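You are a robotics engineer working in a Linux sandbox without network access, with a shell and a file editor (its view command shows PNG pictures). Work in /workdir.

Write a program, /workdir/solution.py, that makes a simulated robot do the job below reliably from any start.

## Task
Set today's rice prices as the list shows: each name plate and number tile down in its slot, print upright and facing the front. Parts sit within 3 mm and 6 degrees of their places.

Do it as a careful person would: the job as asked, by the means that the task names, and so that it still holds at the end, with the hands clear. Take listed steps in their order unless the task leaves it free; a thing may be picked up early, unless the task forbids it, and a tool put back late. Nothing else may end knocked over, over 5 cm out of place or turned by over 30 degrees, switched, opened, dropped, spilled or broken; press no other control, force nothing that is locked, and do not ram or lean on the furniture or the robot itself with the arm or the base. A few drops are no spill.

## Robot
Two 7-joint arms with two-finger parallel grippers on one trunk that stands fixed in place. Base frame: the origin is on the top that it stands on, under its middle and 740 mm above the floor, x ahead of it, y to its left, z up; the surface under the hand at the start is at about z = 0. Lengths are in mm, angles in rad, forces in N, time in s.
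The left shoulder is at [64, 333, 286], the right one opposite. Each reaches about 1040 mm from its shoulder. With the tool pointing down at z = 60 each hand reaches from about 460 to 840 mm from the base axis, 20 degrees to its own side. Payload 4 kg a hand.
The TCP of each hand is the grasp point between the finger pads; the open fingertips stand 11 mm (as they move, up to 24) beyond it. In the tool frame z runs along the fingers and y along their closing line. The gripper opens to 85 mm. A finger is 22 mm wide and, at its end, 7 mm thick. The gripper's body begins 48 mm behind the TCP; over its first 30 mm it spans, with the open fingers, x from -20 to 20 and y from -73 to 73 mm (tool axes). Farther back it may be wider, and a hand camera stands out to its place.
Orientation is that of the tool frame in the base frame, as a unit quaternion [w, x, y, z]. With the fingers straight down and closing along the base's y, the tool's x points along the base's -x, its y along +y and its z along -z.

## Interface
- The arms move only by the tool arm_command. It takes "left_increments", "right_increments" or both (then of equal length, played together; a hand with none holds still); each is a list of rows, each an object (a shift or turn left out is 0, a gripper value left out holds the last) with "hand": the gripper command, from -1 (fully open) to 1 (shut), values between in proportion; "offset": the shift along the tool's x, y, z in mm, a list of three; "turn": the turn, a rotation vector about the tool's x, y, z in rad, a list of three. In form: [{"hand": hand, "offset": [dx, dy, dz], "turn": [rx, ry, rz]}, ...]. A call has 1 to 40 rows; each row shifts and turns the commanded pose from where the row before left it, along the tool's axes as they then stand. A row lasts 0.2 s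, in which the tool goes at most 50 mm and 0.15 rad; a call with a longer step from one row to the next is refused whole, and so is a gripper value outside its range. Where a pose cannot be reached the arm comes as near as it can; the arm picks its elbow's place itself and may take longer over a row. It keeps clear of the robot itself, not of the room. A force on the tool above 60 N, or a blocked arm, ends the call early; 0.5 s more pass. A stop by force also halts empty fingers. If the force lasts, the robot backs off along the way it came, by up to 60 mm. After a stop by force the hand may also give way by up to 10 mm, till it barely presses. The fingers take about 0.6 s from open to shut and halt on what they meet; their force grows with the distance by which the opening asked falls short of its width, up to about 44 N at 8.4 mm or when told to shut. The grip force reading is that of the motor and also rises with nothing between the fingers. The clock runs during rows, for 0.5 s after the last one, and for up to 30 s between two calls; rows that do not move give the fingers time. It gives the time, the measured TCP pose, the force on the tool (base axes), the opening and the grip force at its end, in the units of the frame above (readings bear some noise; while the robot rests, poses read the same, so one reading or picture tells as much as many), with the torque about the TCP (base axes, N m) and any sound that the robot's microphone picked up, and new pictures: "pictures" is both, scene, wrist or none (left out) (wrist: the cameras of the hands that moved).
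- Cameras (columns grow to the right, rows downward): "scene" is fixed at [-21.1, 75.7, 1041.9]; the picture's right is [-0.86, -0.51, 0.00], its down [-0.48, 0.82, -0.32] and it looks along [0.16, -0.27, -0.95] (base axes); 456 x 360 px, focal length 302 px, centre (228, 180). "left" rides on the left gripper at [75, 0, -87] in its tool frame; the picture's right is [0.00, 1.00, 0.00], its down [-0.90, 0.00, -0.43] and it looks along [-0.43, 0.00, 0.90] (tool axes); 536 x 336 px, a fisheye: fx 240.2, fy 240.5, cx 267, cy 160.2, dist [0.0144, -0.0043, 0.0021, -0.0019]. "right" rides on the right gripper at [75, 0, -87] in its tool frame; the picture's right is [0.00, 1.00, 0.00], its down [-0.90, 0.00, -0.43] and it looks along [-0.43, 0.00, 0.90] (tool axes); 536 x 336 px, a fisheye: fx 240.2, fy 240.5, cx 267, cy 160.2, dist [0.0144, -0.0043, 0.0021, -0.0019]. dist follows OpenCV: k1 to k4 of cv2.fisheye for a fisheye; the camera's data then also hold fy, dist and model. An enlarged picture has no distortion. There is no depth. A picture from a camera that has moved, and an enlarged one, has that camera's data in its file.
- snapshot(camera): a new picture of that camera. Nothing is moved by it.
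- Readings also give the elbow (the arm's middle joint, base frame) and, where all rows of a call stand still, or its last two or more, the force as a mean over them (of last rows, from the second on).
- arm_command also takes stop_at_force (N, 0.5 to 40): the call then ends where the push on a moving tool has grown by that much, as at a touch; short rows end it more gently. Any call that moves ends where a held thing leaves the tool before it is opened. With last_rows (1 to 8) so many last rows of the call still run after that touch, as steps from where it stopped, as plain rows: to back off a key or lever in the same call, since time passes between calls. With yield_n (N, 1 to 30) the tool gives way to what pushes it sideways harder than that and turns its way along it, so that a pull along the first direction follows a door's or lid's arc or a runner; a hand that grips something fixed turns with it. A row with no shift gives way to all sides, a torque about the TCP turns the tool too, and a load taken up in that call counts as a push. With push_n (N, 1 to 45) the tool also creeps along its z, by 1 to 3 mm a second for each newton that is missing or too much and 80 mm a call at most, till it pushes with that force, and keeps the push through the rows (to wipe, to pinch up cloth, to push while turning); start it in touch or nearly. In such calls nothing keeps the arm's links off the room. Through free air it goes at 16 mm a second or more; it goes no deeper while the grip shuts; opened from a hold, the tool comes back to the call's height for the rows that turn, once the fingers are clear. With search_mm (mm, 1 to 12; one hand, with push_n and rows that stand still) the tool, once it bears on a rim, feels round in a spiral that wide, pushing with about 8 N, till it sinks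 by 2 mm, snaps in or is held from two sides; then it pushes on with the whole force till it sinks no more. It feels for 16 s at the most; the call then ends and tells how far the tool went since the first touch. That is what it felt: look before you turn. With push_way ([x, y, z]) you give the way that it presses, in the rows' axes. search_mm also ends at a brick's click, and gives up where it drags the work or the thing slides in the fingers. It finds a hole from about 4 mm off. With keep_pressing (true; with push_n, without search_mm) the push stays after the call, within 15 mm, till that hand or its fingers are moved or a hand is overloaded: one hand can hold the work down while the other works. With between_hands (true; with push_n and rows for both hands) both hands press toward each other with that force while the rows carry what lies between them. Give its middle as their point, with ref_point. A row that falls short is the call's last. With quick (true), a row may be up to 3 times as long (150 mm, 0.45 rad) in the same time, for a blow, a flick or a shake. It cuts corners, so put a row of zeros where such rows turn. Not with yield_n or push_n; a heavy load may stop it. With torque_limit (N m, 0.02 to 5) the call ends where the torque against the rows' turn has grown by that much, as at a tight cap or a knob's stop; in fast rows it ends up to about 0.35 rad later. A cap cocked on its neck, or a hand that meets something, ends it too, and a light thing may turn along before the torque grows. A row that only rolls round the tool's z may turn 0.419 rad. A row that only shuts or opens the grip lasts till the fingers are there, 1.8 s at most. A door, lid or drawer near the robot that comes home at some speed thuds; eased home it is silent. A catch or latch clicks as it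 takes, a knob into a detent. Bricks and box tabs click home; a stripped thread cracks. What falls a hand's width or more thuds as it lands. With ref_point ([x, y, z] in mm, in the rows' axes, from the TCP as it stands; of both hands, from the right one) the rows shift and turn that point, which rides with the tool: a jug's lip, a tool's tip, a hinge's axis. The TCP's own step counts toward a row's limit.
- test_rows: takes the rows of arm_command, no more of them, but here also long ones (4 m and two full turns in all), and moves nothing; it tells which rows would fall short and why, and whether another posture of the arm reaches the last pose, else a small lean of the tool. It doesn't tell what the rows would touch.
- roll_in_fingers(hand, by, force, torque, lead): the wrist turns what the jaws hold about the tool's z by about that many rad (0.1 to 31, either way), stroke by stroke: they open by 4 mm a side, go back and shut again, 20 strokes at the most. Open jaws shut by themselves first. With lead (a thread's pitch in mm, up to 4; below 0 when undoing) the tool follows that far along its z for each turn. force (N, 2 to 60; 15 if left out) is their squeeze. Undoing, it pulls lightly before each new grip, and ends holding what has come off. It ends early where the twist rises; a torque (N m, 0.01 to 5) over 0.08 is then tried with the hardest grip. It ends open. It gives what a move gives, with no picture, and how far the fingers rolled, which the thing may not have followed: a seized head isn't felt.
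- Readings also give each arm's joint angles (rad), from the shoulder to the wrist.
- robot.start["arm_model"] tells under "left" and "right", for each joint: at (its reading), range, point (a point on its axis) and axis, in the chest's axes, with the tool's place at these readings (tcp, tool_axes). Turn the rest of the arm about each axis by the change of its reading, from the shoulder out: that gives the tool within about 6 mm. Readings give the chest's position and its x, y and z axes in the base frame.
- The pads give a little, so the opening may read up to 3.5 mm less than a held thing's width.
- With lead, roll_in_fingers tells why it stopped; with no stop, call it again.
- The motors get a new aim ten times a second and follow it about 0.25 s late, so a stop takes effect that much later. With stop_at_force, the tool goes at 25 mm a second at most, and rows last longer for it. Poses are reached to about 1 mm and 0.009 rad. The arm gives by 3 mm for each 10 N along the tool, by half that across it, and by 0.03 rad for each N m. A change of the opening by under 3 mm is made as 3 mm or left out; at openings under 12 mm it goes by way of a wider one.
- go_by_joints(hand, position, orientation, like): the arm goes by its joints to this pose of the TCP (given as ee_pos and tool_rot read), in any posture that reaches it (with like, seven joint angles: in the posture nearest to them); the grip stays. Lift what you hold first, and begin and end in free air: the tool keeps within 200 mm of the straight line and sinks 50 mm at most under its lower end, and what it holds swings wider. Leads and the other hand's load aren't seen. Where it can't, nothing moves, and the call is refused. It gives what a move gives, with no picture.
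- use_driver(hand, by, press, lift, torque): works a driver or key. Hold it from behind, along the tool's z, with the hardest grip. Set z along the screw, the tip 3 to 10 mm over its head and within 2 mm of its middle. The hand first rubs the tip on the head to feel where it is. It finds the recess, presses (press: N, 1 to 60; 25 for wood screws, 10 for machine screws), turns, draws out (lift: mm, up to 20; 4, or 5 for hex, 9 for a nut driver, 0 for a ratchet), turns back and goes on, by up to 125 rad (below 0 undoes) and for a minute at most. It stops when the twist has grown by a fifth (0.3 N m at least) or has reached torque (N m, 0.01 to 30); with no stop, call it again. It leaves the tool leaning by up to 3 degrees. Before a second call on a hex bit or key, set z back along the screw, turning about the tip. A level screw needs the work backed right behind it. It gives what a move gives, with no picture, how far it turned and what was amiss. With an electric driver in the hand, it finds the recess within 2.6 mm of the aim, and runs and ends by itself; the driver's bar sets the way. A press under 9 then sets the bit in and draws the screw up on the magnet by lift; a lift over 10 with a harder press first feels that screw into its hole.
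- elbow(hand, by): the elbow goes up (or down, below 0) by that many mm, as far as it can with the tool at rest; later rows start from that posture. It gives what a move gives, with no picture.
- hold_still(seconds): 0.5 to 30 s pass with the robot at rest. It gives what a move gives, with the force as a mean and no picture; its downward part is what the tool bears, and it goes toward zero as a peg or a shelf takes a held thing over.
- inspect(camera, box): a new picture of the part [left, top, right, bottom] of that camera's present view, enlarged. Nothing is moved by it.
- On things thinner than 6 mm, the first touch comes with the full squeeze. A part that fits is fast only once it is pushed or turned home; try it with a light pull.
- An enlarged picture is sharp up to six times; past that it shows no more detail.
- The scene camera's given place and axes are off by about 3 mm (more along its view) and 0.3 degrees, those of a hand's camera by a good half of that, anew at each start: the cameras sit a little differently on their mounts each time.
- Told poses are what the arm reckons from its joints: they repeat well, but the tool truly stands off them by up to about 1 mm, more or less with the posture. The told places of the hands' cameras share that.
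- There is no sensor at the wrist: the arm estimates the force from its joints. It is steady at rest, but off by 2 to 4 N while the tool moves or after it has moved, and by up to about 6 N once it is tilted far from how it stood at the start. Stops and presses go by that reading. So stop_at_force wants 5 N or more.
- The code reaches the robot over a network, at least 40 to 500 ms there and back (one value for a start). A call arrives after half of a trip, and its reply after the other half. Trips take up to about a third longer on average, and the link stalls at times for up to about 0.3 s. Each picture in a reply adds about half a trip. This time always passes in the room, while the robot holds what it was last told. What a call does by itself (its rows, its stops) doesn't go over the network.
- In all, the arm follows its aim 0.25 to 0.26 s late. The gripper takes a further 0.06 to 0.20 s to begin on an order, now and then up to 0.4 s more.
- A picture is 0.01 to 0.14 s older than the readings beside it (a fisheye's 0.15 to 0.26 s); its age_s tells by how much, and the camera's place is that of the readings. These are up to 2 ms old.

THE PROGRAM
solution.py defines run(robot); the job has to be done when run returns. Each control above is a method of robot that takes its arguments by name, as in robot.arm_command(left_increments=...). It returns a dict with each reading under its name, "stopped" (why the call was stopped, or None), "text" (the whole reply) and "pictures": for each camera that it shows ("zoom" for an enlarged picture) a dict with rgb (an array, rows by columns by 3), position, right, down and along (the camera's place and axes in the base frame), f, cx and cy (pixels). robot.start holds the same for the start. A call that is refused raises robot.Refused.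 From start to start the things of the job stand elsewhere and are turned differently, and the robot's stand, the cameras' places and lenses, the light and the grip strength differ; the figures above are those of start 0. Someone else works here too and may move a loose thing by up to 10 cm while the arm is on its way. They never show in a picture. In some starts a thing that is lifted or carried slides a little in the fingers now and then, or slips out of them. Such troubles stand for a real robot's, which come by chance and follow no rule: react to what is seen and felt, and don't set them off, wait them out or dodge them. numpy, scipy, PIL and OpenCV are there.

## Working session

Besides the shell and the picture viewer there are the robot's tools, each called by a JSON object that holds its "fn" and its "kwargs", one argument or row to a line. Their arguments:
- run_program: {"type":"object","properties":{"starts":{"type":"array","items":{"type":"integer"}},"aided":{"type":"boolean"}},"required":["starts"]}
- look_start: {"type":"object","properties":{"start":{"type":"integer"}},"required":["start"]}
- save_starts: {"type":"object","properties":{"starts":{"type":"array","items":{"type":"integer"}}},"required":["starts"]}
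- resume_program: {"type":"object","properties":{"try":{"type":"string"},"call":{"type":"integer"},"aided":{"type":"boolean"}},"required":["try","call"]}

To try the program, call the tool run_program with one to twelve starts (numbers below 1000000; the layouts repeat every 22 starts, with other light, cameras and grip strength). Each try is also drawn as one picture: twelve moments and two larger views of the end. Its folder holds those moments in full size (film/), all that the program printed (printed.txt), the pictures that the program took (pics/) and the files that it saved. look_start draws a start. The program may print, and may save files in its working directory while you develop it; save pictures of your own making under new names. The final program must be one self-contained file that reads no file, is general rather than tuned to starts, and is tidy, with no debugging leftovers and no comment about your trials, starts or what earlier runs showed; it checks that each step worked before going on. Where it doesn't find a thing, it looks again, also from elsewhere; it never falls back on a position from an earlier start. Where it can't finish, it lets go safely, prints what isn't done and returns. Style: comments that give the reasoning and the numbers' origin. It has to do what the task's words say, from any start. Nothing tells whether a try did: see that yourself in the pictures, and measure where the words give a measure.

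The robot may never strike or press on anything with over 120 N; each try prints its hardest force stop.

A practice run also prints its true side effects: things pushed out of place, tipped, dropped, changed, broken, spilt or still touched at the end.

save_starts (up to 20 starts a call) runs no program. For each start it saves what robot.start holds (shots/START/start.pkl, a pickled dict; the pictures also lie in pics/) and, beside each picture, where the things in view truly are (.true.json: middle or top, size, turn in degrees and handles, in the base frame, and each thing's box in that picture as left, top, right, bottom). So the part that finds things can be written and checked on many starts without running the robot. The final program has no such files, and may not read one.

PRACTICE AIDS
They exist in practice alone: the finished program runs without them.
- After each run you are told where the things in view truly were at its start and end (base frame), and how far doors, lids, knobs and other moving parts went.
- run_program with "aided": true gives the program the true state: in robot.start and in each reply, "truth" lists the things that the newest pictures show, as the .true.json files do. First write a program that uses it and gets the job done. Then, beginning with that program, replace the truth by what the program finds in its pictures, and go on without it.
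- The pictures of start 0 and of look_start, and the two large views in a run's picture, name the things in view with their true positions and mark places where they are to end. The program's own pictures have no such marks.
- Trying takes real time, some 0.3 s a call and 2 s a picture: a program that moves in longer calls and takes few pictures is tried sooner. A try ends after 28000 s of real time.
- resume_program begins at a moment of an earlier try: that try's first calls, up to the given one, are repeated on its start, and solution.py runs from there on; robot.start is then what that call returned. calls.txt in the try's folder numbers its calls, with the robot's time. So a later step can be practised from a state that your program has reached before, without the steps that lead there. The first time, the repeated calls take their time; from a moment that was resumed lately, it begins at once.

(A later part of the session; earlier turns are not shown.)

```bash
cd /workdir && cat src/j_survey.py
```

```text
# ---------------------------------------------------------------------------- surveying and searching
WAYS = [direction(0, 90)] + [direction(bearing, dip) for bearing in range(0, 360, 30) for dip in (75, 62, 50, 35)]
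FROM_ABOVE = [(5 * (1 + way[2]), way) for way in WAYS if way[2] < -0.7]
# Where to look for each thing: about this x, within so many mm of it and degrees of facing the robot.
AREAS = {"list": (580, 180, 30), "board": (320, 220, 36), "tile": (320, 260, 54), "plate": (320, 260, 54)}
NAMES = {"list": "list", "board": "board", "tile": "tile holder", "plate": "plate holder"}


def first(count, items):
    return itertools.islice(items, count)


class Surveyor(World):
    """Finds the things, reads the list, and searches for lost pieces."""

    def __init__(self, robot):
        super().__init__(robot)
        self.chance = np.random.default_rng(0)
        self.lookouts, self.overview, self.album = {}, [], []    # postures and pictures from before the work
        self.cells, self.wanted, self.usual, self.first_scenery = [], [], [], None

    def survey(self):
        for hand in HANDS:    # up and back is away from the list, which leans the other way
            tool = self.tool(hand)
            tool[0, 3], tool[2, 3] = min(tool[0, 3], 310), 410
            self.glide(hand, tool, speed=200, rest=2)
        self.lookouts = {hand: self.joints(hand) for hand in HANDS}
        self.overview = [self.snapshot(camera) for camera in ("scene",) + HANDS]
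        self.frames, self.parked, self.album = {}, set(), list(self.overview)
        for owner, (x, depth, yaw_span) in AREAS.items():
            self.find(owner, self.album, flat_pose(x, 0, -np.pi / 2), (depth, 800), yaw_span)
        for hand in HANDS:
            self.calibrate(hand)
        self.read_list()
        for kind in BASES:
            self.read_holder(kind)
        self.match()
        self.learn_scenery()

    def from_above(self, places):
        """For each place (x, y) a picture from high above it, and the scene camera's of that moment."""
        for x, y in places:
            for hand in first(1, self.views(np.array([x, y, 0]), 500, FROM_ABOVE)):
                yield [self.snapshot(hand), self.snapshot("scene")]

    def find(self, owner, pictures, middle, extent, yaw_span):
        """Find a thing within extent of the pose middle. While in doubt, add pictures from elsewhere.
        A true find is marked 0.4 to 0.8, and a chance likeness stays under 0.25."""
        more = self.from_above(middle[:2, 3] + grid((-0.3, 0.3), (0, -0.55, 0.55)) * extent)
        while True:
            frame, sure = self.thing(owner).find(pictures, middle, extent, yaw_span, self.boxes(but=owner))
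            added = [] if sure > 0.36 else next(more, [])
            if not added:
                break
            pictures += added
        if sure < 0.26:
            raise Trouble(f"the {NAMES[owner]} is not to be seen")
        self.frames[owner] = frame

    def find_again(self, owner, hand):
        """A thing may have been moved by 100 and turned."""
        self.find(owner, [self.snapshot(hand), self.snapshot("scene")], self.frames[owner], (130, 130), 45)

    def close_up(self, hand, points):
        self.album.append(self.zoom(hand, points))
        return self.album[-1]

    def calibrate(self, hand):
        """A camera sits a few mm off its told place, more than the slots' lead-in. Views of the board
        with the hand turned three ways tell the camera's place from the board's."""
        board, start = self.thing("board"), self.frames["board"]
        rims, sightings = shell(placed(start, RIM_BOXES), 50), []
        for roll in (0, 90, 180):
            for _ in first(2, self.views(rims.mean(0), 270, FROM_ABOVE, [hand], (roll - 22, roll, roll + 22))):
                picture = self.close_up(hand, rims)
                frame, _ = board.settle([picture], start, 12)
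                frame, support = board.polish([picture], frame, (3, 3, 3, 0.01, 0.01, 0.01))
                if support > 0.45:
                    sightings += board.sight([picture], frame, 3.0, ())
                    sightings[-1].lock(frame, 0.6)
                    break
        if len(sightings) < 2:
            raise Trouble(f"the {hand} camera does not make out the board")
        # Expected sizes: the board stands level on the table; the mount's errors are as the manual says.
        scale = np.array([10, 10, 0.5, 0.0005, 0.0005, 0.05, 1.8, 1.8, 1.8, 0.003, 0.003, 0.003])

        def poses(change):
            return nudged(start, (change * scale)[:6]), nudged(np.eye(4), (change * scale)[6:])

        def misfit(change, firm):    # the edges of one view share that view's pose error, so they count less
            frame, mount = poses(change)
            return np.concatenate([0.3 * seen.misfit(frame, seen.picture.told @ mount, firm)
                                   for seen in sightings] + [change])

        rough = least_squares(misfit, np.zeros(12), args=(True,)).x
        self.frames["board"], self.mount[hand] = poses(least_squares(misfit, rough, args=(False,)).x)

    def front_ways(self, owner, dips):
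        """Ways to look at a thing: best squarely at its front, at the first dip."""
        facing = np.degrees(yaw_of(self.frames[owner])) + 90
        return [(abs(aside) / 25 + abs(dip - dips[0]) / 20, direction(facing + aside, dip))
                for aside in (0, -25, 25, -50, 50, -75, 75) for dip in dips]

    def read_list(self):
        """Each cell's tone, from the margins beside its print."""
        sheet = list_thing()
        margins = np.array([on_sheet(grid((left + 4, left + 7, right - 7, right - 4), np.linspace(low + 4, top - 4, 15)))
                            for left, right, low, top in CELLS])
        middle = apply(self.frames["list"], margins.mean((0, 1)))
        for hand in first(4, self.views(middle, 430, self.front_ways("list", (40, 30, 55)), rolls=(-90, 90))):
            picture = self.close_up(hand, apply(self.frames["list"], on_sheet(grid((-150, 215), (-5, 280)))))
            frame, _ = sheet.settle([picture], self.frames["list"], 12)
            frame, support = sheet.polish([picture], frame, (3, 3, 3, 0.02, 0.01, 0.02))
            seen = [points[picture.sees(points)] for points in apply(frame, margins)]
            if support > 0.55 and min(map(len, seen)) >= 20:
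                self.cells = [np.median(picture.tone_at(points), axis=0) for points in seen]
                return
            self.find_again("list", hand)
        raise Trouble("the list cannot be read")

    def read_holder(self, kind):
        holder, pieces = self.thing(kind), [piece for piece in self.pieces if piece.kind == kind]
        for _ in range(2):
            middle = apply(self.frames[kind], 38 * UP)
            for hand in first(2, self.views(middle, 290, self.front_ways(kind, (60, 72, 85)))):
                picture = self.close_up(hand, shell(placed(self.frames[kind], holder.boxes), 100))
                frame, support = holder.settle([picture], self.frames[kind], 12, self.boxes(but=kind))
                found = [top_tone(picture, kind, frame @ SOCKETS[piece.socket][1]) for piece in pieces]
                if support > 0.5 and all(tone is not None for tone in found):
                    self.frames[kind] = frame
                    for piece, tone in zip(pieces, found):
                        piece.tone = tone
                    return
                self.find_again(kind, hand)
        raise Trouble(f"the pieces in the {NAMES[kind]} cannot be made out")

    def match(self):
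        """Give each cell its own piece. A piece's tone lies within about 0.12 of its cell's."""
        gaps = np.array([[tone_gap(piece.tone, cell) + 100 * (piece.kind != kind) for piece in self.pieces]
                         for cell, (kind, _) in zip(self.cells, SLOTS)])
        slots, chosen = linear_sum_assignment(gaps ** 2)
        if gaps[slots, chosen].max() > 0.33:
            raise Trouble("the pieces' colours do not match the list")
        self.wanted = [self.pieces[number] for number in chosen]
        for piece in self.pieces:
            paints = [piece.tone] + [cell for cell, wanted in zip(self.cells, self.wanted) if wanted is piece]
            piece.density = tone_density(np.concatenate([shades(tone) for tone in paints]), (1, 2, 2.4))

    def scenery(self, but=None):
        """What pictures should show but for this piece, as groups of boxes and their tone densities."""
        groups = [placed(self.frames[owner], boxes) for owner, boxes in (
            ("list", grown(LIST_BOXES[:1], 3)), ("list", grown(LIST_BOXES[1:], 2)), ("board", STEP_BOXES),
            ("board", grown(RIM_BOXES, 1)), ("plate", BODIES["plate"]), ("tile", BODIES["tile"]))]
        pieces = self.others(but)
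        return (groups + [[piece_box(self.where(piece), piece.kind)] for piece in pieces],
                self.usual + [piece.density for piece in pieces])

    def learn_scenery(self):
        """The tones of the table with its clutter, and of the six groups that are not pieces."""
        groups, _ = self.scenery()
        labels = np.concatenate([picture.render(groups)[1].ravel() for picture in self.album])
        seen = np.concatenate([picture.tones().reshape(-1, 3) for picture in self.album])
        self.usual = [tone_density(seen[labels == label], (1.5, 0.8, 0.8)) for label in range(7)]
        self.usual[1] += sum(piece.density for piece in self.wanted)    # the sheet shows the pieces' likenesses
        self.first_scenery = self.scenery()

    # ------------------------------------------------------------------------ loose pieces
    def clues(self, piece, pictures, scenery=None):
        return [Clue(picture, *(scenery or self.scenery(piece)), piece.density) for picture in pictures]

    def leads(self, piece):
        """Places at which a lost piece may be: where the overview has changed to its colour, where it
        was last, and what shows from above all round that. It may fly and bounce some 300 far."""
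        last = piece.frame[:3, 3]
        places = grid(np.arange(-450, 450, 7) + last[0], np.arange(-450, 450, 7) + last[1], np.arange(4, 140, 7))
        places = places[(places[:, 0] > 0) & (places[:, 0] < self.bounds()[1, 0])]
        weights = 1 / (1 + (np.linalg.norm(places - last, axis=1) / 500) ** 2)
        before = np.maximum(agreement(self.clues(piece, self.overview, self.first_scenery), places), 0)

        def changes(pictures):
            return peaks(places, (agreement(self.clues(piece, pictures), places) - before) * weights, 2)

        for hand in sorted(HANDS, key=lambda hand: hand in self.parked):
            with contextlib.suppress(NoWay):
                self.travel(hand, self.lookouts[hand])
        pictures = [self.snapshot(camera) for camera in ("scene",) + HANDS]
        yield from changes(pictures)
        yield last * (1, 1, 0.4)
        for added in self.from_above(last[:2] + [(0, 0), (60, -200), (60, 200), (-130, 0), (150, 0)]):
            pictures += added
            yield from changes(pictures)
            yield from changes(added)

    def search(self, piece):
        for hand in HANDS:
            self.set_opening(hand, WIDE)
        tried = []
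        for place in self.leads(piece):
            if all(np.linalg.norm((place - old)[:2]) > 45 for old in tried):
                tried.append(place)
                if self.locate(piece, place):
                    return
        raise Hopeless("it is lost and not to be seen")

    def fit(self, piece, clues, frame, freedom):
        """The pose near frame at which the piece's edges fit, and a mark from 0 to 1 for how well
        its edges and its colour are seen there. Of several views, two have to show the colour."""
        model, pictures = piece_model(piece.kind), [clue.picture for clue in clues]
        for _ in range(2):
            frame, support = model.polish(pictures, frame, freedom, self.boxes(but=piece))
        covers = np.array([cover([clue], piece.kind, frame[None, :3, 3], frame[None, :3, :3], 4) for clue in clues])
        shares = np.sort(covers[:, 0, 0] / np.maximum(covers[:, 1, 0], SIZE[piece.kind][0] * THICK))
        return frame, support * np.sqrt(max(shares[-2:].min(), 0))

    def best_pose(self, piece, pictures, place):
        """The pose near place that fits these pictures best, and its mark. Outside the sockets, a piece
        that would reach into the table or another thing is marked down."""
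        clues, boxes = self.clues(piece, pictures), self.boxes(but=piece)
        seats = [self.seat(socket) for socket, (kind, _) in SOCKETS.items() if kind == piece.kind]
        seats = [seat for seat in seats if outside(seat[:3, 3], boxes) > 0 and gap(seat, pose(place))[0] < 130]
        results = [(pose(place), 0)] + [self.fit(piece, clues, seat, (1.5, 1, 1, 0.01, 0.01, 0.01)) for seat in seats]
        places = place * (1, 1, 0) + grid(np.arange(-90, 91, 4), np.arange(-90, 91, 4), np.arange(3, 150, 4))
        for spot in peaks(places, agreement(clues, places), 3):
            for guess in lying(clues, piece.kind, spot):
                frame, sure = self.fit(piece, clues, guess, (3, 3, 3, 0.1, 0.1, 0.1))
                core = shell(grown([piece_box(frame, piece.kind)], -2), 10)
                sunk = ((core[:, 2] < 0) | (outside(core, boxes) < 0)).mean()
                results.append((frame, sure * (1 - 0.5 * ramp(sunk, 0.05, 0.4))))
        return max(results, key=lambda result: result[1])

    def locate(self, piece, place):
        """Look closely at a place from three sides; tells whether the piece is there."""
        boxes = [box for box in self.boxes(but=piece) if outside(place + 12 * UP, [box]) > 0]
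        ways = [(2 * self.chance.random() + 8 * abs(way[2] + 0.88)
                 + 4 * any(crossing(box, place + 12 * UP, -way) < np.inf for box in boxes), way) for way in WAYS]
        around = place + grid((-90, 90), (-90, 90), (-10, 30))
        pictures = [self.zoom(hand, around) for hand in first(3, self.views(place, 260, ways, apart=40))]
        frame, sure = self.best_pose(piece, pictures, place)
        if sure < FOUND or len(pictures) < 2:
            return False
        corners = shell([piece_box(frame, piece.kind)], 100)
        if corners[:, 2].max() < THICK + 3 and abs(frame[2, 1]) > 0.995:    # flat on the table, then exactly so
            x, y = unit(frame[:3, 0] * (1, 1, 0)), np.sign(frame[2, 1]) * UP
            frame = pose_of_axes((*frame[:2, 3], THICK / 2), x, y, np.cross(x, y))
        piece.rest(frame)
        self.read_print(piece, pictures)
        for socket, (kind, _) in SOCKETS.items():
            if kind == piece.kind and len(piece.likely_flips()) == 1 and close_to(piece.frame, self.seat(socket), 2.5, 0.1):
                piece.rest(None, socket)
                break
        return True

    def read_print(self, piece, pictures):
        """Which way round a loose piece is: from these pictures, or else from a look at each face."""
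        piece.against = np.zeros(4)
        for picture in pictures:
            piece.learn(against_flips(picture, piece.kind, piece.frame, self.boxes(but=piece)))
        for normal in (piece.frame[:3, 1], -piece.frame[:3, 1]):
            if len(piece.likely_flips()) > 1 and abs(normal[2]) < 0.95:
                ways = [(4 * (1 + way @ normal), way) for way in WAYS if way @ normal < -0.4]
                for hand in first(1, self.views(piece.frame[:3, 3], 230, ways)):
                    picture = self.zoom(hand, shell([piece_box(piece.frame, piece.kind)], 100))
                    piece.learn(against_flips(picture, piece.kind, piece.frame, self.boxes(but=piece)))


FOUND = 0.3
```

```bash
cd /workdir && cat old/src_v1/f_job.py; cat src/z_dev.py; cat dev.py; cat t26.py
```

```text
# ---------------------------------------------------------------------------- the job
NARROW = 22.0        # opening round a piece: 7 to spare on each side, and clear of the next row
LIFT = 80.0          # a piece lifted by this has its foot 24 above its neighbours' tops
GRIP_DEPTH = 14.0    # of the pads' middle under a piece's top; the fingertips stay 13 above the socket
PAD_MIDDLE = 5.0     # shut, the 37 long pads end 24 beyond the TCP


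def grip_pose(side, tilt, along=0.0):
    """The tool in a piece's frame, pinching its faces. The camera is on the piece's right (side 1)
    or left (-1), and the hand leans in the piece's plane so that the camera goes up."""
    x = np.array([side * np.cos(tilt), 0, np.sin(tilt)])
    z = np.array([side * np.sin(tilt), 0, -np.cos(tilt)])
    return pose_of_axes(np.array([along, 0, HEIGHT - GRIP_DEPTH]) - PAD_MIDDLE * z, x, np.cross(z, x), z)


def backed(tool):
    """The tool drawn back along its fingers till it is LIFT higher; its camera then sees the place."""
    return tool @ pose((0, 0, LIFT / tool[2, 2]))


def corners(boxes):
    return np.concatenate([apply(middle, grid(*[(-1, 1)] * 3) * half) for middle, half in boxes])


def direction(azimuth, dip):
    """The unit vector with this bearing that points this far below the level, in degrees."""
    azimuth, dip = np.radians([azimuth, dip])
    return np.array([np.cos(azimuth) * np.cos(dip), np.sin(azimuth) * np.cos(dip), -np.sin(dip)])


class Piece:
    """A plate or tile. Its socket is ("board", slot number) or (kind, seat number)."""

    def __init__(self, kind, socket):
        self.kind, self.socket, self.tone = kind, socket, None


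class Job(Body):
    def __init__(self, robot):
        super().__init__(robot)
        self.frames = {}
        self.pieces = [Piece(kind, (kind, i)) for kind in HOLDERS for i in range(len(SEATS[kind]))]
        self.calibrated = set()
        self.parked = set()

    # ------------------------------------------------------------------------ what stands where
    def foot(self, socket):
        owner, number = socket
        return self.frames[owner] @ (SLOTS[number][1] if owner == "board" else SEATS[owner][number])

    def filled(self, owner):
        return sorted(p.socket[1] for p in self.pieces if p.socket and p.socket[0] == owner)

    def thing(self, owner):
        if owner == "list":
            return list_thing()
        if owner != "board":
            return holder_thing(owner, self.filled(owner))
        board = board_thing()
        board.boxes = board.boxes + [piece_box(SLOTS[i][1], SLOTS[i][0]) for i in self.filled("board")]
        return board

    def boxes(self, but=None):
        return [box for owner, frame in self.frames.items() if owner != but
                for box in placed(frame, LIST_BOXES if owner == "list" else self.thing(owner).boxes)]

    def room(self, hand, other_joints=None):
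        other = self.arms[other_hand(hand)]
        joints = self.joints(other.name) if other_joints is None else other_joints
        middles, radii = other.balls(joints[None], np.r_[HAND_BALLS, FINGER_BALLS])
        balls = np.r_[np.c_[middles[0], radii], other.column]
        if "list" not in self.frames:    # nothing on the table is taller than the list
            return Room(self.arms[hand], [block(pose((700, 0, 0)), (960, 3000, 345))], balls, self.bounds())
        boxes = placed(self.frames["list"], LIST_BOXES)
        if "board" in self.frames:
            boxes += placed(self.frames["board"], [block(pose(middle[:3, 3] * (1, 1, 0)), 2 * half + SOCKET * UP)
                                                   for middle, half in STEP_BOXES])
            boxes += [piece_box(self.foot(("board", i)), SLOTS[i][0]) for i in self.filled("board")]
        boxes += [block(self.frames[kind], (*HOLDERS[kind]["size"], HOLDER_TOP + HEIGHT))
                  for kind in HOLDERS if kind in self.frames]
        return Room(self.arms[hand], boxes, balls, self.bounds())

    def bounds(self):
        ys = [self.arms[hand].shoulder[1] + side * 170 for hand, side in zip(HANDS, (1, -1))]
        ys += [self.robot.start[f"{hand}_ee_pos"][1] + side * 120 for hand, side in zip(HANDS, (1, -1))]
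        ys += [self.frames[kind][1, 3] + side * 340 for kind in HOLDERS if kind in self.frames for side in (1, -1)]
        return np.array([(-300, min(ys)), (self.frames["list"][0, 3] + 100 if "list" in self.frames else 700, max(ys))])

    # ------------------------------------------------------------------------ getting about
    def travel(self, hand, joints, load=np.zeros((0, 4))):
        self.parked.discard(hand)
        for node in self.room(hand).way(self.joints(hand), joints, load)[1:]:
            self.swing(hand, node)

    def best_posture(self, hand, choices, room=None):
        """Of (tool pose, cost) choices, the posture that is free, easy and near; with its cost."""
        arm, room = self.arms[hand], room or self.room(hand)
        best = (np.inf, None)
        for tool, cost in sorted(choices, key=lambda choice: choice[1]):
            joints = arm.postures(tool) if cost < best[0] else []
            if len(joints):
                free = room.clearance(joints, np.zeros((0, 4)))
                costs = cost + arm.strain(joints) + 0.3 * np.abs(joints - self.joints(hand)).max(1)
                costs += np.where(free > 25, 30 / np.maximum(free, 25), np.inf)
                if costs.min() < best[0]:
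                    best = (costs.min(), joints[costs.argmin()])
        return best

    def park_posture(self, hand):
        """High up and out to the arm's own side, where the other arm never has to go."""
        side = 1 if hand == "left" else -1
        at = self.arms[hand].shoulder + (250, side * 280, 130)
        at[1] = np.clip(at[1], self.bounds()[0, 1] + 130, self.bounds()[1, 1] - 130)
        choices = [(pose(at, (0, 0, roll)) @ pose(turn=(0, np.pi, 0)), 0) for roll in np.arange(8) * np.pi / 4]
        return self.best_posture(hand, choices, Room(self.arms[hand], [], MAST_BALLS, self.bounds()))[1]

    def make_way(self, hand):
        """Park the other arm."""
        idle = other_hand(hand)
        if idle not in self.parked:
            self.travel(idle, self.park_posture(idle))
            self.parked.add(idle)

    def planning_room(self, hand):
        idle = other_hand(hand)
        return self.room(hand, None if idle in self.parked else self.park_posture(idle))

    def look(self, points, distance, ways, hands=HANDS, rolls=range(0, 360, 45)):
        """An enlarged picture of the points, by the hand that most easily looks along one of the
        (direction, cost) ways. rolls are bearings of the picture's right, in degrees."""
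        middle = (points.min(0) + points.max(0)) / 2
        options = []
        for hand in hands:
            choices = []
            for way, cost in ways:
                for roll in rolls:
                    right = direction(roll, 0)
                    right = unit(right - (right @ way) * way)
                    # The fingers fill the picture's lower part, so the aim is 12 degrees above its middle.
                    camera = pose_of_axes(middle - distance * way, right, np.cross(way, right), way) \
                        @ pose(turn=(-np.radians(12), 0, 0))
                    choices.append((camera @ inverse(self.eye[hand]), cost))
            cost, joints = self.best_posture(hand, choices, self.planning_room(hand))
            options.append((cost + (hand in self.parked), hand, joints))
        _, hand, joints = min(options, key=lambda option: option[0])
        if joints is None:
            raise Trouble("no hand gets to a place to look from")
        self.make_way(hand)
        self.travel(hand, joints)
        self.call("hold_still", seconds=0.5)
        return hand, self.zoom(hand, points)

    # ------------------------------------------------------------------------ the survey
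    def overview(self):
        for hand in HANDS:    # up and back is away from the list, which leans the other way
            tool = self.tool(hand)
            tool[0, 3], tool[2, 3] = min(tool[0, 3], 310), 410
            self.glide(hand, tool, speed=200, rest=2)
        pictures = [self.snapshot(camera) for camera in ("scene",) + HANDS]
        for owner, middle, extent, yaw_span in (("list", 580, 180, 30), ("board", 320, 220, 36),
                                                ("tile", 320, 260, 54), ("plate", 320, 260, 54)):
            frame, sure = self.thing(owner).find(pictures, (middle, 0), (extent, 800), -np.pi / 2, yaw_span,
                                                 self.boxes(but=owner))
            self.note(f"overview {owner} {sure:.2f}", owner, frame)
            self.frames[owner] = frame

    def calibrate(self, hand):
        """The camera sits up to 3 mm off its told place, more than the slots' lead-in. Views of the
        board with the hand turned three ways tell the camera's place from the board's."""
        board = self.thing("board")
        ways = [(direction(0, 90), 0)] + [(direction(bearing, dip), (90 - dip) / 25)
                                          for bearing in range(0, 360, 45) for dip in (70, 55)]
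        sightings = []
        for rolls in ((-20, 0, 20), (65, 90, 115), (160, 180, 200)):
            try:
                _, picture = self.look(corners(placed(self.frames["board"], RIM_BOXES)), 270, ways, [hand], rolls)
            except Trouble as trouble:
                self.note(str(trouble))
                if "stopped" in str(trouble):
                    raise
                continue
            frame, _ = board.settle([picture], self.frames["board"], 12)
            frame, support, seen = polish([picture], board.edges, frame, board.boxes, (3, 3, 3, .01, .01, .01))
            self.note(f"calib {hand} support {support:.2f}", "board", frame)
            if support > 0.4:
                sightings += seen
        if len(sightings) < 2:
            raise Trouble(f"the {hand} camera does not make out the board")
        # Expected sizes: the board stands level on the table; the mount's errors are as the manual says.
        scale = np.array([10, 10, 0.5, 0.0005, 0.0005, 0.05, 1.8, 1.8, 1.8, 0.003, 0.003, 0.003])

        def misfit(change):
            frame, mount = nudged(self.frames["board"], (change * scale)[:6]), nudged(np.eye(4), (change * scale)[6:])
            # The edges of one view share that view's pose error, so they count as a few.
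            return np.concatenate([0.3 * seen.misfit(frame, seen.picture.told @ mount) for seen in sightings] + [change])

        def plain(change):
            frame, mount = nudged(self.frames["board"], (change * scale)[:6]), nudged(np.eye(4), (change * scale)[6:])
            return np.concatenate([0.3 * seen.weight * (seen.shift(frame, seen.picture.told @ mount) - seen.found)
                                   for seen in sightings] + [change])

        change = least_squares(misfit, least_squares(plain, np.zeros(12)).x).x * scale
        self.frames["board"], self.mount[hand] = nudged(self.frames["board"], change[:6]), nudged(np.eye(4), change[6:])
        self.note(f"mount {hand} {np.round(change[6:9], 2)} {np.round(change[9:], 4)}", "board", self.frames["board"])
        self.calibrated.add(hand)

    def front_ways(self, owner, dips):
        """Ways to look at a thing: best squarely at its front, at the first dip."""
        facing = np.degrees(yaw_of(self.frames[owner])) + 90
        return [(direction(facing + aside, dip), abs(aside) / 25 + abs(dip - dips[0]) / 20)
                for aside in (0, -25, 25, -50, 50, -75, 75) for dip in dips]

    def read_list(self):
        sheet = self.thing("list")
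        points = apply(self.frames["list"], on_sheet(grid((-150, 215), (-5, 280))))
        _, picture = self.look(points, 430, self.front_ways("list", (40, 30, 55)), rolls=(-90, 90))
        frame, support = sheet.settle([picture], self.frames["list"], 12)
        frame, support, _ = polish([picture], sheet.edges, frame, sheet.boxes, (3, 3, 3, .02, .01, .02))
        self.note(f"list support {support:.2f}", "list", frame)
        self.cells = []
        for left, right, bottom, top in CELLS:
            points = apply(frame, on_sheet(grid(np.linspace(left + 4, right - 4, 40), np.linspace(bottom + 4, top - 4, 20))))
            self.cells.append(np.median(tones(picture.read(picture.project(points))), axis=0))
        self.note(f"cells {np.round(np.array(self.cells, float), 2).tolist()}")

    def read_holder(self, kind):
        holder = self.thing(kind)
        _, picture = self.look(corners(placed(self.frames[kind], holder.boxes)), 290,
                               self.front_ways(kind, (55, 70, 85)))
        self.frames[kind], support = holder.settle([picture], self.frames[kind], 12, self.boxes(but=kind))
        self.note(f"holder {kind} support {support:.2f} like {holder.likeness([picture], self.frames[kind]):.2f}", kind, self.frames[kind])
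        for piece in self.pieces:
            if piece.kind == kind:
                core = grid(np.linspace(-1, 1, 15) * (WIDTH[kind] / 2 - 3), [0], np.linspace(20, HEIGHT - 2, 10))
                points = apply(self.foot(piece.socket), core)
                points = points[picture.sees(points, [box for box in self.boxes() if box_distance(points[0], box) > 0])]
                piece.tone = np.median(tones(picture.read(picture.project(points))), axis=0)
                self.note(f"  tone {piece.socket} {len(points)} {np.round(piece.tone, 2)}")

    def match(self):
        costs = np.array([[np.linalg.norm((piece.tone - cell) * (0.4, 1, 1)) + 100 * (piece.kind != kind)
                           for piece in self.pieces] for cell, (kind, _) in zip(self.cells, SLOTS)])
        slots, chosen = linear_sum_assignment(costs)
        self.wanted = [self.pieces[i] for i in chosen]
        self.note(f"match {[p.socket[1] for p in self.wanted]} {np.round(costs[slots, chosen], 2)} next {np.round(np.sort(costs, 1)[:, 1], 2)}")

    # ------------------------------------------------------------------------ planning a transfer
    def working_postures(self, hand, tool, room):
        """Postures at a socket that also serve for the way up and the way back; with their costs,
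        and the postures that they lead to at the backed pose."""
        arm = self.arms[hand]
        down = arm.postures(tool)
        if not len(down):
            return down, np.zeros(0)
        costs, free = arm.strain(down), room.clearance(down)
        good = np.ones(len(down), bool)
        for target in (raised(tool, LIFT), backed(tool)):
            joints, there = arm.follow(down, target)
            good &= there & (arm.margin(joints) > 0.03) & (np.abs(joints - down).max(1) < 0.9)
            free = np.minimum(free, room.clearance(joints))
            costs = np.maximum(costs, arm.strain(joints))
        good &= free > 4
        return joints[good], costs[good] + 12 / free[good]

    def plan(self, kind, source, goal):
        """The cheapest (cost, hand, grip, posture at the source, posture at the goal)."""
        best = (np.inf, None, None, None, None)
        for hand in HANDS:
            room = self.planning_room(hand)
            for tilt in sorted(range(-10, 51, 5), key=abs):
                cost = (tilt / 30) ** 2 + 0.6 * (hand in self.parked) + (tilt < 0) * 0.2
                for side in (1, -1):
                    if cost > best[0]:
                        continue
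                    grip = grip_pose(side, np.radians(tilt))
                    takes, take_costs = self.working_postures(hand, source @ grip, room)
                    puts, put_costs = self.working_postures(hand, goal @ grip, room) if len(takes) else (takes, [])
                    if len(puts):
                        costs = cost + take_costs[:, None] + put_costs + 0.7 * np.abs(takes[:, None] - puts).max(2)
                        i, j = np.unravel_index(costs.argmin(), costs.shape)
                        if costs[i, j] < best[0]:
                            best = (costs[i, j], hand, grip, takes[i], puts[j])
        return best

    # ------------------------------------------------------------------------ one transfer
    def measure(self, hand, socket):
        """The socket's pose as this hand's camera sees it from close by."""
        owner = socket[0]
        thing = self.thing(owner)
        picture = self.zoom(hand, apply(self.foot(socket), grid((-90, 90), (-75, 75), (10, 56))))
        frame, _ = thing.settle([picture], self.frames[owner], 5, self.boxes(but=owner))
        frame, support, _ = polish([picture], thing.edges, frame, thing.boxes, (2, 2, 1, .002, .002, .01),
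                                   self.boxes(but=owner))
        self.note(f"measure {socket} support {support:.2f} like {thing.likeness([picture], frame):.2f} moved {gap(frame, self.frames[owner])[0]:.1f}", owner, frame)
        self.frames[owner] = frame
        return self.foot(socket)

    def transfer(self, piece, goal):
        cost, hand, grip, take, put = self.plan(piece.kind, self.foot(piece.socket), self.foot(goal))
        if hand is None:
            raise Trouble("no plan")
        self.note(f"--- {piece.socket} -> {goal} {hand} cost {cost:.1f} tilt {np.degrees(np.arcsin(grip[2, 0])):.0f} side {np.sign(grip[0, 0])}")
        self.hand = hand
        self.make_way(hand)
        self.set_opening(hand, NARROW)
        self.travel(hand, take)
        self.note(f"posture off {np.round(self.joints(hand) - take, 2)}")
        self.call("hold_still", seconds=0.5)
        foot = self.measure(hand, piece.socket)
        self.reach(hand, foot @ grip, within=1.0, speed=100)
        self.rows(hand, [{"hand": 1}, {}])
        self.held(hand, "gripped", piece, grip)
        piece.socket = None
        self.reach(hand, raised(foot @ grip, LIFT), speed=100)
        outline = apply(inverse(grip), grid((-WIDTH[piece.kind] / 2, WIDTH[piece.kind] / 2), (-4, 4), (0, HEIGHT)))
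        self.zoom(hand, apply(self.tool(hand), outline))
        self.held(hand, "lifted", piece, grip)
        across = np.linspace(-1, 1, 2 if piece.kind == "tile" else 5) * (WIDTH[piece.kind] / 2 - 10)
        load = np.c_[apply(inverse(grip), grid(across, [0], (10, 45))), np.full(2 * len(across), 14)]
        self.travel(hand, put, load)
        self.call("hold_still", seconds=0.5)
        foot = self.measure(hand, goal)
        self.zoom(hand, apply(self.tool(hand), outline))
        self.held(hand, "arrived", piece, grip)
        seated = foot @ grip
        self.reach(hand, raised(seated, LIFT), raised(seated, SOCKET + 5), within=0.8, speed=100)
        stopped = self.glide(hand, raised(seated, -2), speed=20, stop_at_force=10)
        self.note(f"inserted: {stopped} off {np.round((inverse(foot) @ self.tool(hand) @ inverse(grip))[:3, 3], 1)} force {self.reading[hand + '_ft_force']}")
        self.set_opening(hand, NARROW)
        piece.socket = goal
        self.reach(hand, backed(seated))
        self.zoom(hand, apply(foot, grid((-70, 70), (-40, 40), (0, 56))))
        self.placed_note(piece, foot)

    def work(self):
        self.overview()
        for hand in HANDS:
            self.calibrate(hand)
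        self.read_list()
        for kind in HOLDERS:
            self.read_holder(kind)
        self.match()
        for slot, piece in enumerate(self.wanted):
            if self.plan(piece.kind, self.foot(piece.socket), self.foot(("board", slot)))[1] is None:
                self.note(f"NO PLAN {slot}")
                continue
            try:
                self.transfer(piece, ("board", slot))
            except Trouble as trouble:
                self.note(f"TROUBLE {trouble}")
                if "left the tool" not in str(trouble):
                    raise
                self.call("hold_still", seconds=1)
                self.snapshot("scene")
                self.snapshot(self.hand)
                self.show_truth(piece)
                self.set_opening(self.hand, NARROW)


import pickle, time, traceback, sys, io
np.set_printoptions(suppress=True, precision=2, linewidth=200)
def _xy(F): return np.array([F[0,3],F[1,3],F[2,3],np.degrees(yaw_of(F))])
class DevJob(Job):
    def __init__(self, robot):
        self.log=[]; self.truth={}
        super().__init__(robot)
    def call(self, control, **a):
        try: r=super().call(control, **a)
        except Trouble as e: print('   REFUSED',e); raise
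        txt=[l for l in r['text'].split('\n') if not l.startswith(('left_','right_','chest','clock','taken')) and 'joints allow' not in l and 'f, cx and cy' not in l]
        if r['stopped'] or txt: print('   reply',control,r['stopped'],txt)
        return r
    def picture(self, camera, data):
        p=super().picture(camera,data)
        self.log.append(dict(camera=camera,data={k:(cv2.imencode('.png',v)[1] if k=='rgb' else v) for k,v in data.items()},tool=p.tool,opening=p.opening,mount=self.mount.get(camera),frames=dict(self.frames),
            sockets=[q.socket for q in self.pieces],truth=self.reading.get('truth'),extra=dict(getattr(self,'extra',{})),reading={k:v for k,v in self.reading.items() if k not in('pictures','truth','text','arm_model')}))
        return p
    def note(self, text, owner=None, frame=None):
        out=f"[{self.reading['clock']:.0f}s p{len(self.log)-1}] {text}"
        if frame is not None:
            out+=f' at {_xy(frame)}'
            name={'tile':'digit holder','plate':'plate holder','list':'rice price list'}.get(owner)
            for t in self.reading.get('truth') or []:
                if t['name']==name: out+=f" true {t['centre'][:2]} {t['yaw']}"
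        print(out)
    def near(self,point):
        T=[t for t in self.reading.get('truth') or [] if 'rice plate' in t['name'] or 'tile' in t['name']]
        return min(T,key=lambda t:np.linalg.norm(np.array(t['centre'])-point)) if T else None
    def held(self,hand,what,piece,grip):
        F=self.tool(hand)@inverse(grip); c=apply(F,[0,0,28]); t=self.near(c); out=''
        if t and what!='gripped': out=f"true-exp {apply(inverse(F),t['centre'])-[0,0,28]} tilt {t['tilt']} yaw {t['yaw']-np.degrees(yaw_of(F)):.1f} {t['name']}"
        self.note(f"{what} w {self.opening(hand)} g {self.reading[hand+'_grasp_force']} f {self.reading[hand+'_ft_force']} {out}")
    def show_truth(self,piece):
        for t in self.reading.get('truth') or []:
            if ('rice plate' in t['name'] or 'tile' in t['name']) and t['tilt']>3: print('   ',t)
        print('   tool',self.tool(self.hand)[:3,3])
    def placed_note(self,piece,foot):
        t=self.near(apply(foot,[0,0,28]))
        if t: self.note(f"PLACED {t['name']} off {apply(inverse(foot),t['centre'])-[0,0,28]} tilt {t['tilt']} yaw {t['yaw']-np.degrees(yaw_of(foot)):.1f}")

def run(robot):
    OLD=sys.stdout; BUF=sys.stdout=io.StringIO()
    job=DevJob(robot); t0=time.process_time()
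    try: job.work()
    except Exception: traceback.print_exc(file=__import__('sys').stdout)
    pickle.dump(job.log,open('log.pkl','wb')); print('cpu',round(time.process_time()-t0))
    out=BUF.getvalue(); open('out.txt','w').write(out); sys.stdout=OLD
    print('\n'.join(l[:200] for l in out.split('\n') if any(k in l for k in ('TROUBLE','Trouble','Error','NO PLAN','cpu','leant'))))
import glob
exec(''.join(open(f).read() for f in sorted(glob.glob('/workdir/src/[a-y]_*.py'))))
import pickle, json, time, sys
from sheet import sheet
np.set_printoptions(suppress=True,precision=2,linewidth=170)
def start(s): return pickle.load(open(f'/workdir/shots/{s}/start.pkl','rb'))
def truth(s):
    T={}
    for c in ['scene','left','right']:
        for t in json.load(open(f'/workdir/shots/{s}/pics/000_{c}.true.json'))['things']: T[(t['name'],tuple(t['centre']))]=t
    T=list(T.values()); o={}
    for t in T:
        if 'eight' in t['name']: o['tile']=flat_pose(*t['centre'][:2],np.radians(t['yaw']))
        if 'list' in t['name']: o['list']=flat_pose(*t['centre'][:2],np.radians(t['yaw']))
    P=[t for t in T if 'rice plate' in t['name']]
    o['plate']=flat_pose(*np.mean([t['centre'][:2] for t in P],0),np.radians(P[0]['yaw']))
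    return o
def xy(F): return np.array([F[0,3],F[1,3],F[2,3],np.degrees(yaw_of(F))])
def draw(p,edges,F,boxes=(),scale=1,im=None,col=(255,0,255)):
    if im is None: im=cv2.resize(p.rgb.astype('u1'),None,fx=scale,fy=scale,interpolation=cv2.INTER_CUBIC)
    P=apply(F,edges.points); ok=p.sees(P,boxes)
    for u in p.project(P[ok]): cv2.circle(im,tuple(np.rint(((u+.5)*scale-.5)*8).astype(int)),6,col,-1,cv2.LINE_AA,3)
    return im
def load_log(run):
    L=pickle.load(open(glob.glob(f'/workdir/runs/{run}/log.pkl')[0],'rb'))
    for e in L:
        d=dict(e['data']); d['rgb']=cv2.imdecode(d['rgb'],1); e['data']=d
    return L
def show(run,idx,out='/workdir/view/a.png',cols=4,scale=0.75):
    L=load_log(run); sheet([L[i]['data']['rgb'][...,::-1] for i in idx],out,cols,scale,idx)
class FakeRobot:
    class Refused(Exception): pass
    def __init__(s,st): s.start=st
def job_at(s,e=None,cls=None):
    j=(cls or globals().get('Job',World))(FakeRobot(start(s%22 if s>21 else s)))
    if e: set_state(j,e)
    return j
def set_state(j,e):
    j.frames=dict(e['frames']); j.reading.update(e['reading'])
    if 'pieces' in e:
        for p,d in zip(j.pieces,e['pieces']): p.__dict__.update(d)
        j.cast=e['cast']; j.mount=dict(e['mounts'])
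    else:
        for p,so in zip(j.pieces,e['sockets']): p.socket=so; p.lost=so is None; p.frame=pose((300,0,0)) if so is None else None
        if e['mount'] is not None: j.mount[e['camera']]=e['mount']
def pic(j,e):
    set_state(j,e); return j.picture(e['camera'],e['data'])
# loose pieces offline with the real classes
from dev import *
def surveyed(s,L):
    j=job_at(s,cls=Surveyor); cells,T=pickle.load(open(f'/tmp/col_{s}.pkl','rb'))
    mounts={e['camera']:e['mount'] for e in L if e['mount'] is not None}
    j.album=[pic(j,e) for e in L[:12]]; j.overview=j.album[:3]; set_state(j,L[12]); j.mount.update(mounts)
    j.cells=list(cells)
    for q,t in zip(j.pieces,T): q.tone=t[0]
    j.match(); j.learn_scenery(); return j
def cases(starts):
  for s in starts:
    L=load_log(f'009_start{s}'); j=surveyed(s,L)
    for d in sorted({e['extra']['drop'] for e in L if 'drop' in e['extra']}):
        E=[e for e in L if e['extra'].get('drop')==d]; near=[e for e in E if e['extra']['view']=='near']
        if near: yield s,d,j,j.pieces[E[0]['extra']['piece']],[e for e in E if e['extra']['view']=='far'],near
if __name__=='__main__':
  ims=[];lab=[];out=[]
  for s,d,j,piece,far,near in cases(map(int,sys.argv[1:])):
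    t=time.time(); true=near[0]['extra']['true']; tc=np.array(true['centre'])
    P=[pic(j,e) for e in near]
    F,sure=j.best_pose(piece,P,tc+(12,-9,0))
    # false alarms: the same pictures, asking for the pieces still in their holders far away
    rng=np.random.default_rng(d); fa=[]
    for q in rng.permutation([q for q in j.pieces if q.socket and np.linalg.norm(j.where(q)[:3,3]-tc)>170])[:2]:
        so=q.socket; q.rest(pose(tc),lost=True); piece.rest(F); fa.append((j.pieces.index(q),round(float(j.best_pose(q,P,tc+(12,-9,0))[1]),2))); q.rest(None,so)
    piece.rest(F); piece.against=np.zeros(4)
    for p in P: piece.learn(against_flips(p,piece.kind,piece.frame,j.boxes(but=piece)))
    F=piece.frame
    print(s,d,true['name'][:12],'n',len(P),f'sure {sure:.2f}','false',fa,'err',F[:3,3]-tc,'tilt',round(np.degrees(np.arccos(abs(F[2,2])))),true['tilt'],'against',piece.against,f'{time.time()-t:.1f}s',flush=True)
    M=piece_model(piece.kind); p=min(P,key=lambda p:unit(apply(inverse(F),p.eye))[1]); im=draw(p,M.edges,F,placed(F,M.boxes))
    a,b=p.project(apply(F,[[0,-3.5,0],[0,-3.5,40]])).astype(int); cv2.arrowedLine(im,tuple(a),tuple(b),(0,255,255) if apply(inverse(F),p.eye)[1]<0 else (255,0,0),2)
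    im=np.pad(im,((120,120),(120,120),(0,0))); ims.append(im[a[1]:a[1]+240,a[0]:a[0]+240,::-1]); lab.append(f"{s}.{d}")
    out.append((s,d,j.pieces.index(piece),F,piece.against.copy(),near[-1]['frames'],near[-1]['sockets'],tc))
  sheet(ims,f'view/a{sys.argv[1]}.png',6,1,lab); pickle.dump(out,open(f'/tmp/loose_{sys.argv[1]}.pkl','wb'))
```

```bash
cd /workdir && cat exp/drops.py | tail -120; ls exp runs | head -80; cat t20.py
```

```text
class Drops(DevJob):
    def work(self):
        rng=np.random.default_rng(int(abs(self.robot.start['left_ee_pos'][0])*10))
        self.overview()
        for hand in HANDS: self.calibrate(hand)
        self.read_list()
        for kind in HOLDERS: self.read_holder(kind)
        self.match()
        pickle.dump(dict(tones=[p.tone for p in self.pieces],cells=self.cells),open('tones.pkl','wb'))
        loose=[]
        for slot in rng.permutation(12):
            piece=self.wanted[slot]; goal=('board',int(slot))
            src=self.foot(piece.socket)
            if any(np.linalg.norm(c[:2]-src[:2,3])<75 for c in loose): continue
            cost,hand,grip,take,put=self.plan(piece.kind,src,self.foot(goal))
            if hand is None: continue
            self.hand=hand
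            self.make_way(hand); self.set_opening(hand,NARROW); self.travel(hand,take); self.call('hold_still',seconds=0.5)
            foot=self.measure(hand,piece.socket)
            self.reach(hand,foot@grip,within=1.0,speed=100); self.rows(hand,[{'hand':1},{}])
            home=piece.socket; piece.socket=None
            try:
                self.reach(hand,raised(foot@grip,LIFT),speed=100)
                self.snapshot(hand); name=self.near(self.tool(hand)[:3,3])['name']
                if len(loose)%3==2 or rng.random()<0.4:
                    self.travel(hand,put); self.call('hold_still',seconds=0.5)
                    self.glide(hand,pose((*rng.uniform(-35,35,2),0))@self.tool(hand))
                else:
                    f=rng.uniform(0.1,0.7); d=(self.foot(goal)[:3,3]-src[:3,3])*f; d[2]=40*f
                    self.glide(hand,pose(d)@self.tool(hand))
                self.rows(hand,[{'hand':-0.5},{},{},{},{}])
            except Trouble as e:
                self.note(f'TROUBLE {e}')
            self.call('hold_still',seconds=1)
            self.glide(hand,raised(self.tool(hand),90))
            self.set_opening(hand,85)
            self.extra=dict(drop=len(loose),piece=self.pieces.index(piece),name=name,view='far')
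            T=[]
            for cam in (hand,'scene'):
                self.snapshot(cam); T+=[t for t in self.reading['truth'] if t['name']==name]
            known=loose+[apply(self.foot(p.socket),[0,0,28]) for p in self.pieces if p.socket]
            T=[t for t in T if min(np.linalg.norm(np.array(t['centre'])-k) for k in known)>6]
            if not T:
                self.note(f'DROP {name} unseen'); loose.append(np.array([0,0,-700.])); self.extra={}; continue
            c=np.array(T[0]['centre']); loose.append(c)
            self.note(f"DROP {T[0]} from {self.tool(hand)[:3,3]}")
            self.extra.update(true=T[0],view='near')
            pts=c+grid((-90,90),(-90,90),(-10,30))
            for b0 in (0,120,240):
                try: self.look(pts,260,[(direction(b0+a,d),abs(a)/40+abs(d-62)/20) for a in (0,-30,30) for d in (62,75)])
                except Trouble as e:
                    self.note(f'TROUBLE {e}')
                    if 'stopped' in str(e): raise
            self.extra={}

def run(robot):
    OLD=sys.stdout; BUF=sys.stdout=io.StringIO()
    job=Drops(robot)
    try: job.work()
    except Exception: traceback.print_exc(file=sys.stdout)
    pickle.dump(job.log,open('log.pkl','wb'))
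    out=BUF.getvalue(); open('out.txt','w').write(out); sys.stdout=OLD
    print('\n'.join(l[:200] for l in out.split('\n') if any(k in l for k in ('TROUBLE','Trouble','Error','leant'))))
exp:
drops.py
loose.py
shape.py
shape2.py

runs:
002_start1
003_start0
004_start0
005_start0
006_start0
006_start1
006_start2
006_start3
007_start1
008_start1
008_start3
008_start4
008_start5
008_start6
008_start7
009_start13
009_start14
009_start8
009_start9
010_start0
011_start0
from dev import *
B=pickle.load(open('boards.pkl','rb'))
t=time.time()
for k in SIZE: print(k,len(grips(k)),len(hand_shell(21.0)),time.time()-t)
def layout(s):
    j=job_at(s); j.frames=pickle.load(open(f'shots/{s}/frames.pkl','rb')); T=truth(s)
    if s in (7,8,11,14): j.frames['plate']=T['plate']
    if s==15: j.frames['list']=T['list']
    return j
if __name__=='__main__':
  order=[1,5,7,3,6,4,0,10,11,2,12,8]
  for s in map(int,sys.argv[1:]):
    j=layout(s); out=[]; t=time.time()
    rng=np.random.default_rng(s); pl=list(rng.permutation(4)); tl=list(4+rng.permutation(9))
    for slot in range(12):
        piece=j.pieces[(pl if slot%3==0 else tl).pop()]; goal=('board',slot)
        P=Planner(j,piece,goal)
        c=P.direct(j.where(piece),goal); tag=''
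        if not c:
            try: c=P.taking(); o=P.setting(c.hand,c.grip,P.outlets()); tag=f'via{o.socket}'
            except NoWay: tag='NONE'
        out.append(f"{c.hand[0]}{c.cost:.1f}/{np.degrees(np.arcsin(c.grip[2,0])):.0f}{tag}" if c else tag)
        piece.socket=goal
    print(s,' '.join(out),f'{time.time()-t:.0f}s',flush=True)
```

```bash
cd /workdir && ls /tmp/*.pkl; export OMP_NUM_THREADS=1 OPENBLAS_NUM_THREADS=1; (timeout 550 python3 t26.py 8 9 > /tmp/o8.txt 2>&1 &) ; timeout 550 python3 t26.py 13 14 > /tmp/o13.txt 2>&1; sleep 20; cat /tmp/o8.txt /tmp/o13.txt
```

```text
/tmp/col_0.pkl
/tmp/col_1.pkl
/tmp/col_13.pkl
/tmp/col_14.pkl
/tmp/col_2.pkl
/tmp/col_3.pkl
/tmp/col_4.pkl
/tmp/col_5.pkl
/tmp/col_6.pkl
/tmp/col_7.pkl
/tmp/col_8.pkl
/tmp/col_9.pkl
/tmp/loose_13.pkl
/tmp/loose_8.pkl
8 0 number seven n 3 sure 0.65 false [(2, 0.0), (0, 0.0)] err [-0.17 -0.13  0.16] tilt 89 90 against [ 0. 28. 21. 28.] 8.7s
8 1 brown rice p n 3 sure 0.57 false [(11, 0.0), (7, 0.0)] err [ 0.   -0.54 -0.02] tilt 88 90 against [ 0. 54.  0. 54.] 8.3s
8 2 white rice p n 3 sure 0.86 false [(4, 0.0), (1, 0.46)] err [ 0.85  0.36 -0.68] tilt 81 81 against [ 0. 54. 42. 54.] 12.2s
8 3 number four  n 3 sure 0.68 false [(10, 0.0), (1, 0.82)] err [ 0.24 -0.53 -0.03] tilt 90 90 against [ 0. 54.  0. 54.] 8.8s
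8 4 red rice pla n 3 sure 0.41 false [(6, 0.16), (7, 0.15)] err [ 0.46 -0.13 -0.19] tilt 0 0 against [ 0. 36. 14. 36.] 10.4s
8 5 number six t n 3 sure 0.52 false [(4, 0.0), (8, 0.0)] err [ 0.49 -0.39  0.24] tilt 89 90 against [ 0. 18. 14. 18.] 7.6s
8 6 sticky rice  n 3 sure 0.30 false [(7, 0.0), (8, 0.0)] err [  -1.39 -125.52  -38.94] tilt 75 0 against [18. 31. 23. 31.] 8.2s
8 7 number six t n 2 sure 0.62 false [] err [-0.28 -1.32 -1.06] tilt 89 90 against [ 0. 36. 28. 36.] 2.1s
9 0 number seven n 2 sure 0.56 false [(2, 0.0), (6, 0.11)] err [-0.01  0.16  0.2 ] tilt 72 109 against [ 0. 36. 28. 36.] 4.8s
9 1 number five  n 3 sure 0.61 false [(9, 0.0), (0, 0.05)] err [ 1.04  0.37 -0.14] tilt 89 90 against [ 0. 54.  0. 47.] 8.7s
9 2 white rice p n 3 sure 0.80 false [(3, 0.05), (1, 0.15)] err [ 0.39  0.82 -0.  ] tilt 19 20 against [ 0. 18. 14. 18.] 14.2s
9 3 number four  n 3 sure 0.58 false [(3, 0.07), (12, 0.11)] err [ 0.15  0.17 -1.17] tilt 89 90 against [ 0. 47.  0. 54.] 10.8s
9 4 number six t n 3 sure 0.55 false [(2, 0.0), (3, 0.05)] err [0.14 0.67 0.59] tilt 0 0 against [ 0. 18. 14. 18.] 8.7s
9 5 number eight n 3 sure 0.61 false [(2, 0.0), (7, 0.0)] err [ 0.35 -0.06  0.96] tilt 90 90 against [ 0. 54. 42. 54.] 4.1s
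9 6 number six t n 3 sure 0.34 false [(1, 0.02), (2, 0.0)] err [-4.26  0.53  0.45] tilt 87 90 against [0. 2. 7. 2.] 8.0s
9 7 sticky rice  n 3 sure 0.72 false [(4, 0.0), (2, 0.0)] err [-0.06  0.26 -0.64] tilt 90 90 against [ 0. 54. 42. 54.] 5.5s
13 0 number seven n 3 sure 0.71 false [(6, 0.0), (8, 0.0)] err [-0.22 -0.51 -0.43] tilt 89 90 against [ 0. 54.  0. 54.] 6.5s
13 1 number four  n 3 sure 0.54 false [(9, 0.0), (0, 0.03)] err [-0.37 -0.37 -0.2 ] tilt 89 90 against [ 0. 36.  0. 36.] 9.5s
13 2 number two t n 3 sure 0.74 false [(2, 0.0), (0, 0.04)] err [-0.   -0.33 -0.22] tilt 67 113 against [ 0. 54.  0. 54.] 8.4s
13 3 sticky rice  n 3 sure 0.68 false [(11, 0.0), (12, 0.0)] err [ 0.53 -0.4  -1.34] tilt 89 90 against [ 0. 54.  0. 54.] 7.1s
13 4 number six t n 3 sure 0.39 false [(2, 0.0), (3, 0.0)] err [-3.38  0.14  0.02] tilt 6 0 against [ 3. 17. 15. 17.] 5.6s
13 5 red rice pla n 3 sure 0.71 false [(3, 0.13), (9, 0.0)] err [-0.13  0.1  -0.03] tilt 2 0 against [ 0. 18. 14. 18.] 11.3s
14 0 red rice pla n 3 sure 0.67 false [(8, 0.0), (9, 0.0)] err [ 0.09  0.47 -0.23] tilt 1 0 against [ 0. 25.  7. 25.] 5.6s
14 1 white rice p n 3 sure 0.41 false [(9, 0.0), (12, 0.16)] err [-0.47  0.05  5.32] tilt 4 0 against [ 4. 14. 10. 14.] 8.9s
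14 2 number four  n 3 sure 0.57 false [(5, 0.0), (10, 0.0)] err [-0.54 -0.24 -0.41] tilt 20 20 against [ 0. 18. 14. 18.] 7.5s
14 3 number six t n 3 sure 0.56 false [(9, 0.0), (1, 0.75)] err [-0.44  0.13  0.47] tilt 1 0 against [ 0. 36. 14. 36.] 9.6s
14 4 number two t n 3 sure 0.72 false [(3, 0.13), (1, 0.05)] err [-0.55  0.1   0.75] tilt 0 0 against [ 0. 36. 14. 36.] 11.9s
14 5 number six t n 3 sure 0.77 false [(3, 0.0), (8, 0.0)] err [-0.03 -0.19 -0.45] tilt 89 90 against [ 0. 18.  0. 18.] 4.4s
14 6 number eight n 3 sure 0.68 false [(5, 0.0), (10, 0.0)] err [-0.03  0.05 -0.14] tilt 0 0 against [ 0. 18. 14. 18.] 6.5s
14 7 number seven n 3 sure 0.28 false [(1, 0.0), (3, 0.02)] err [ 0.37  0.26 -0.3 ] tilt 0 0 against [0. 0. 0. 0.] 12.0s
```

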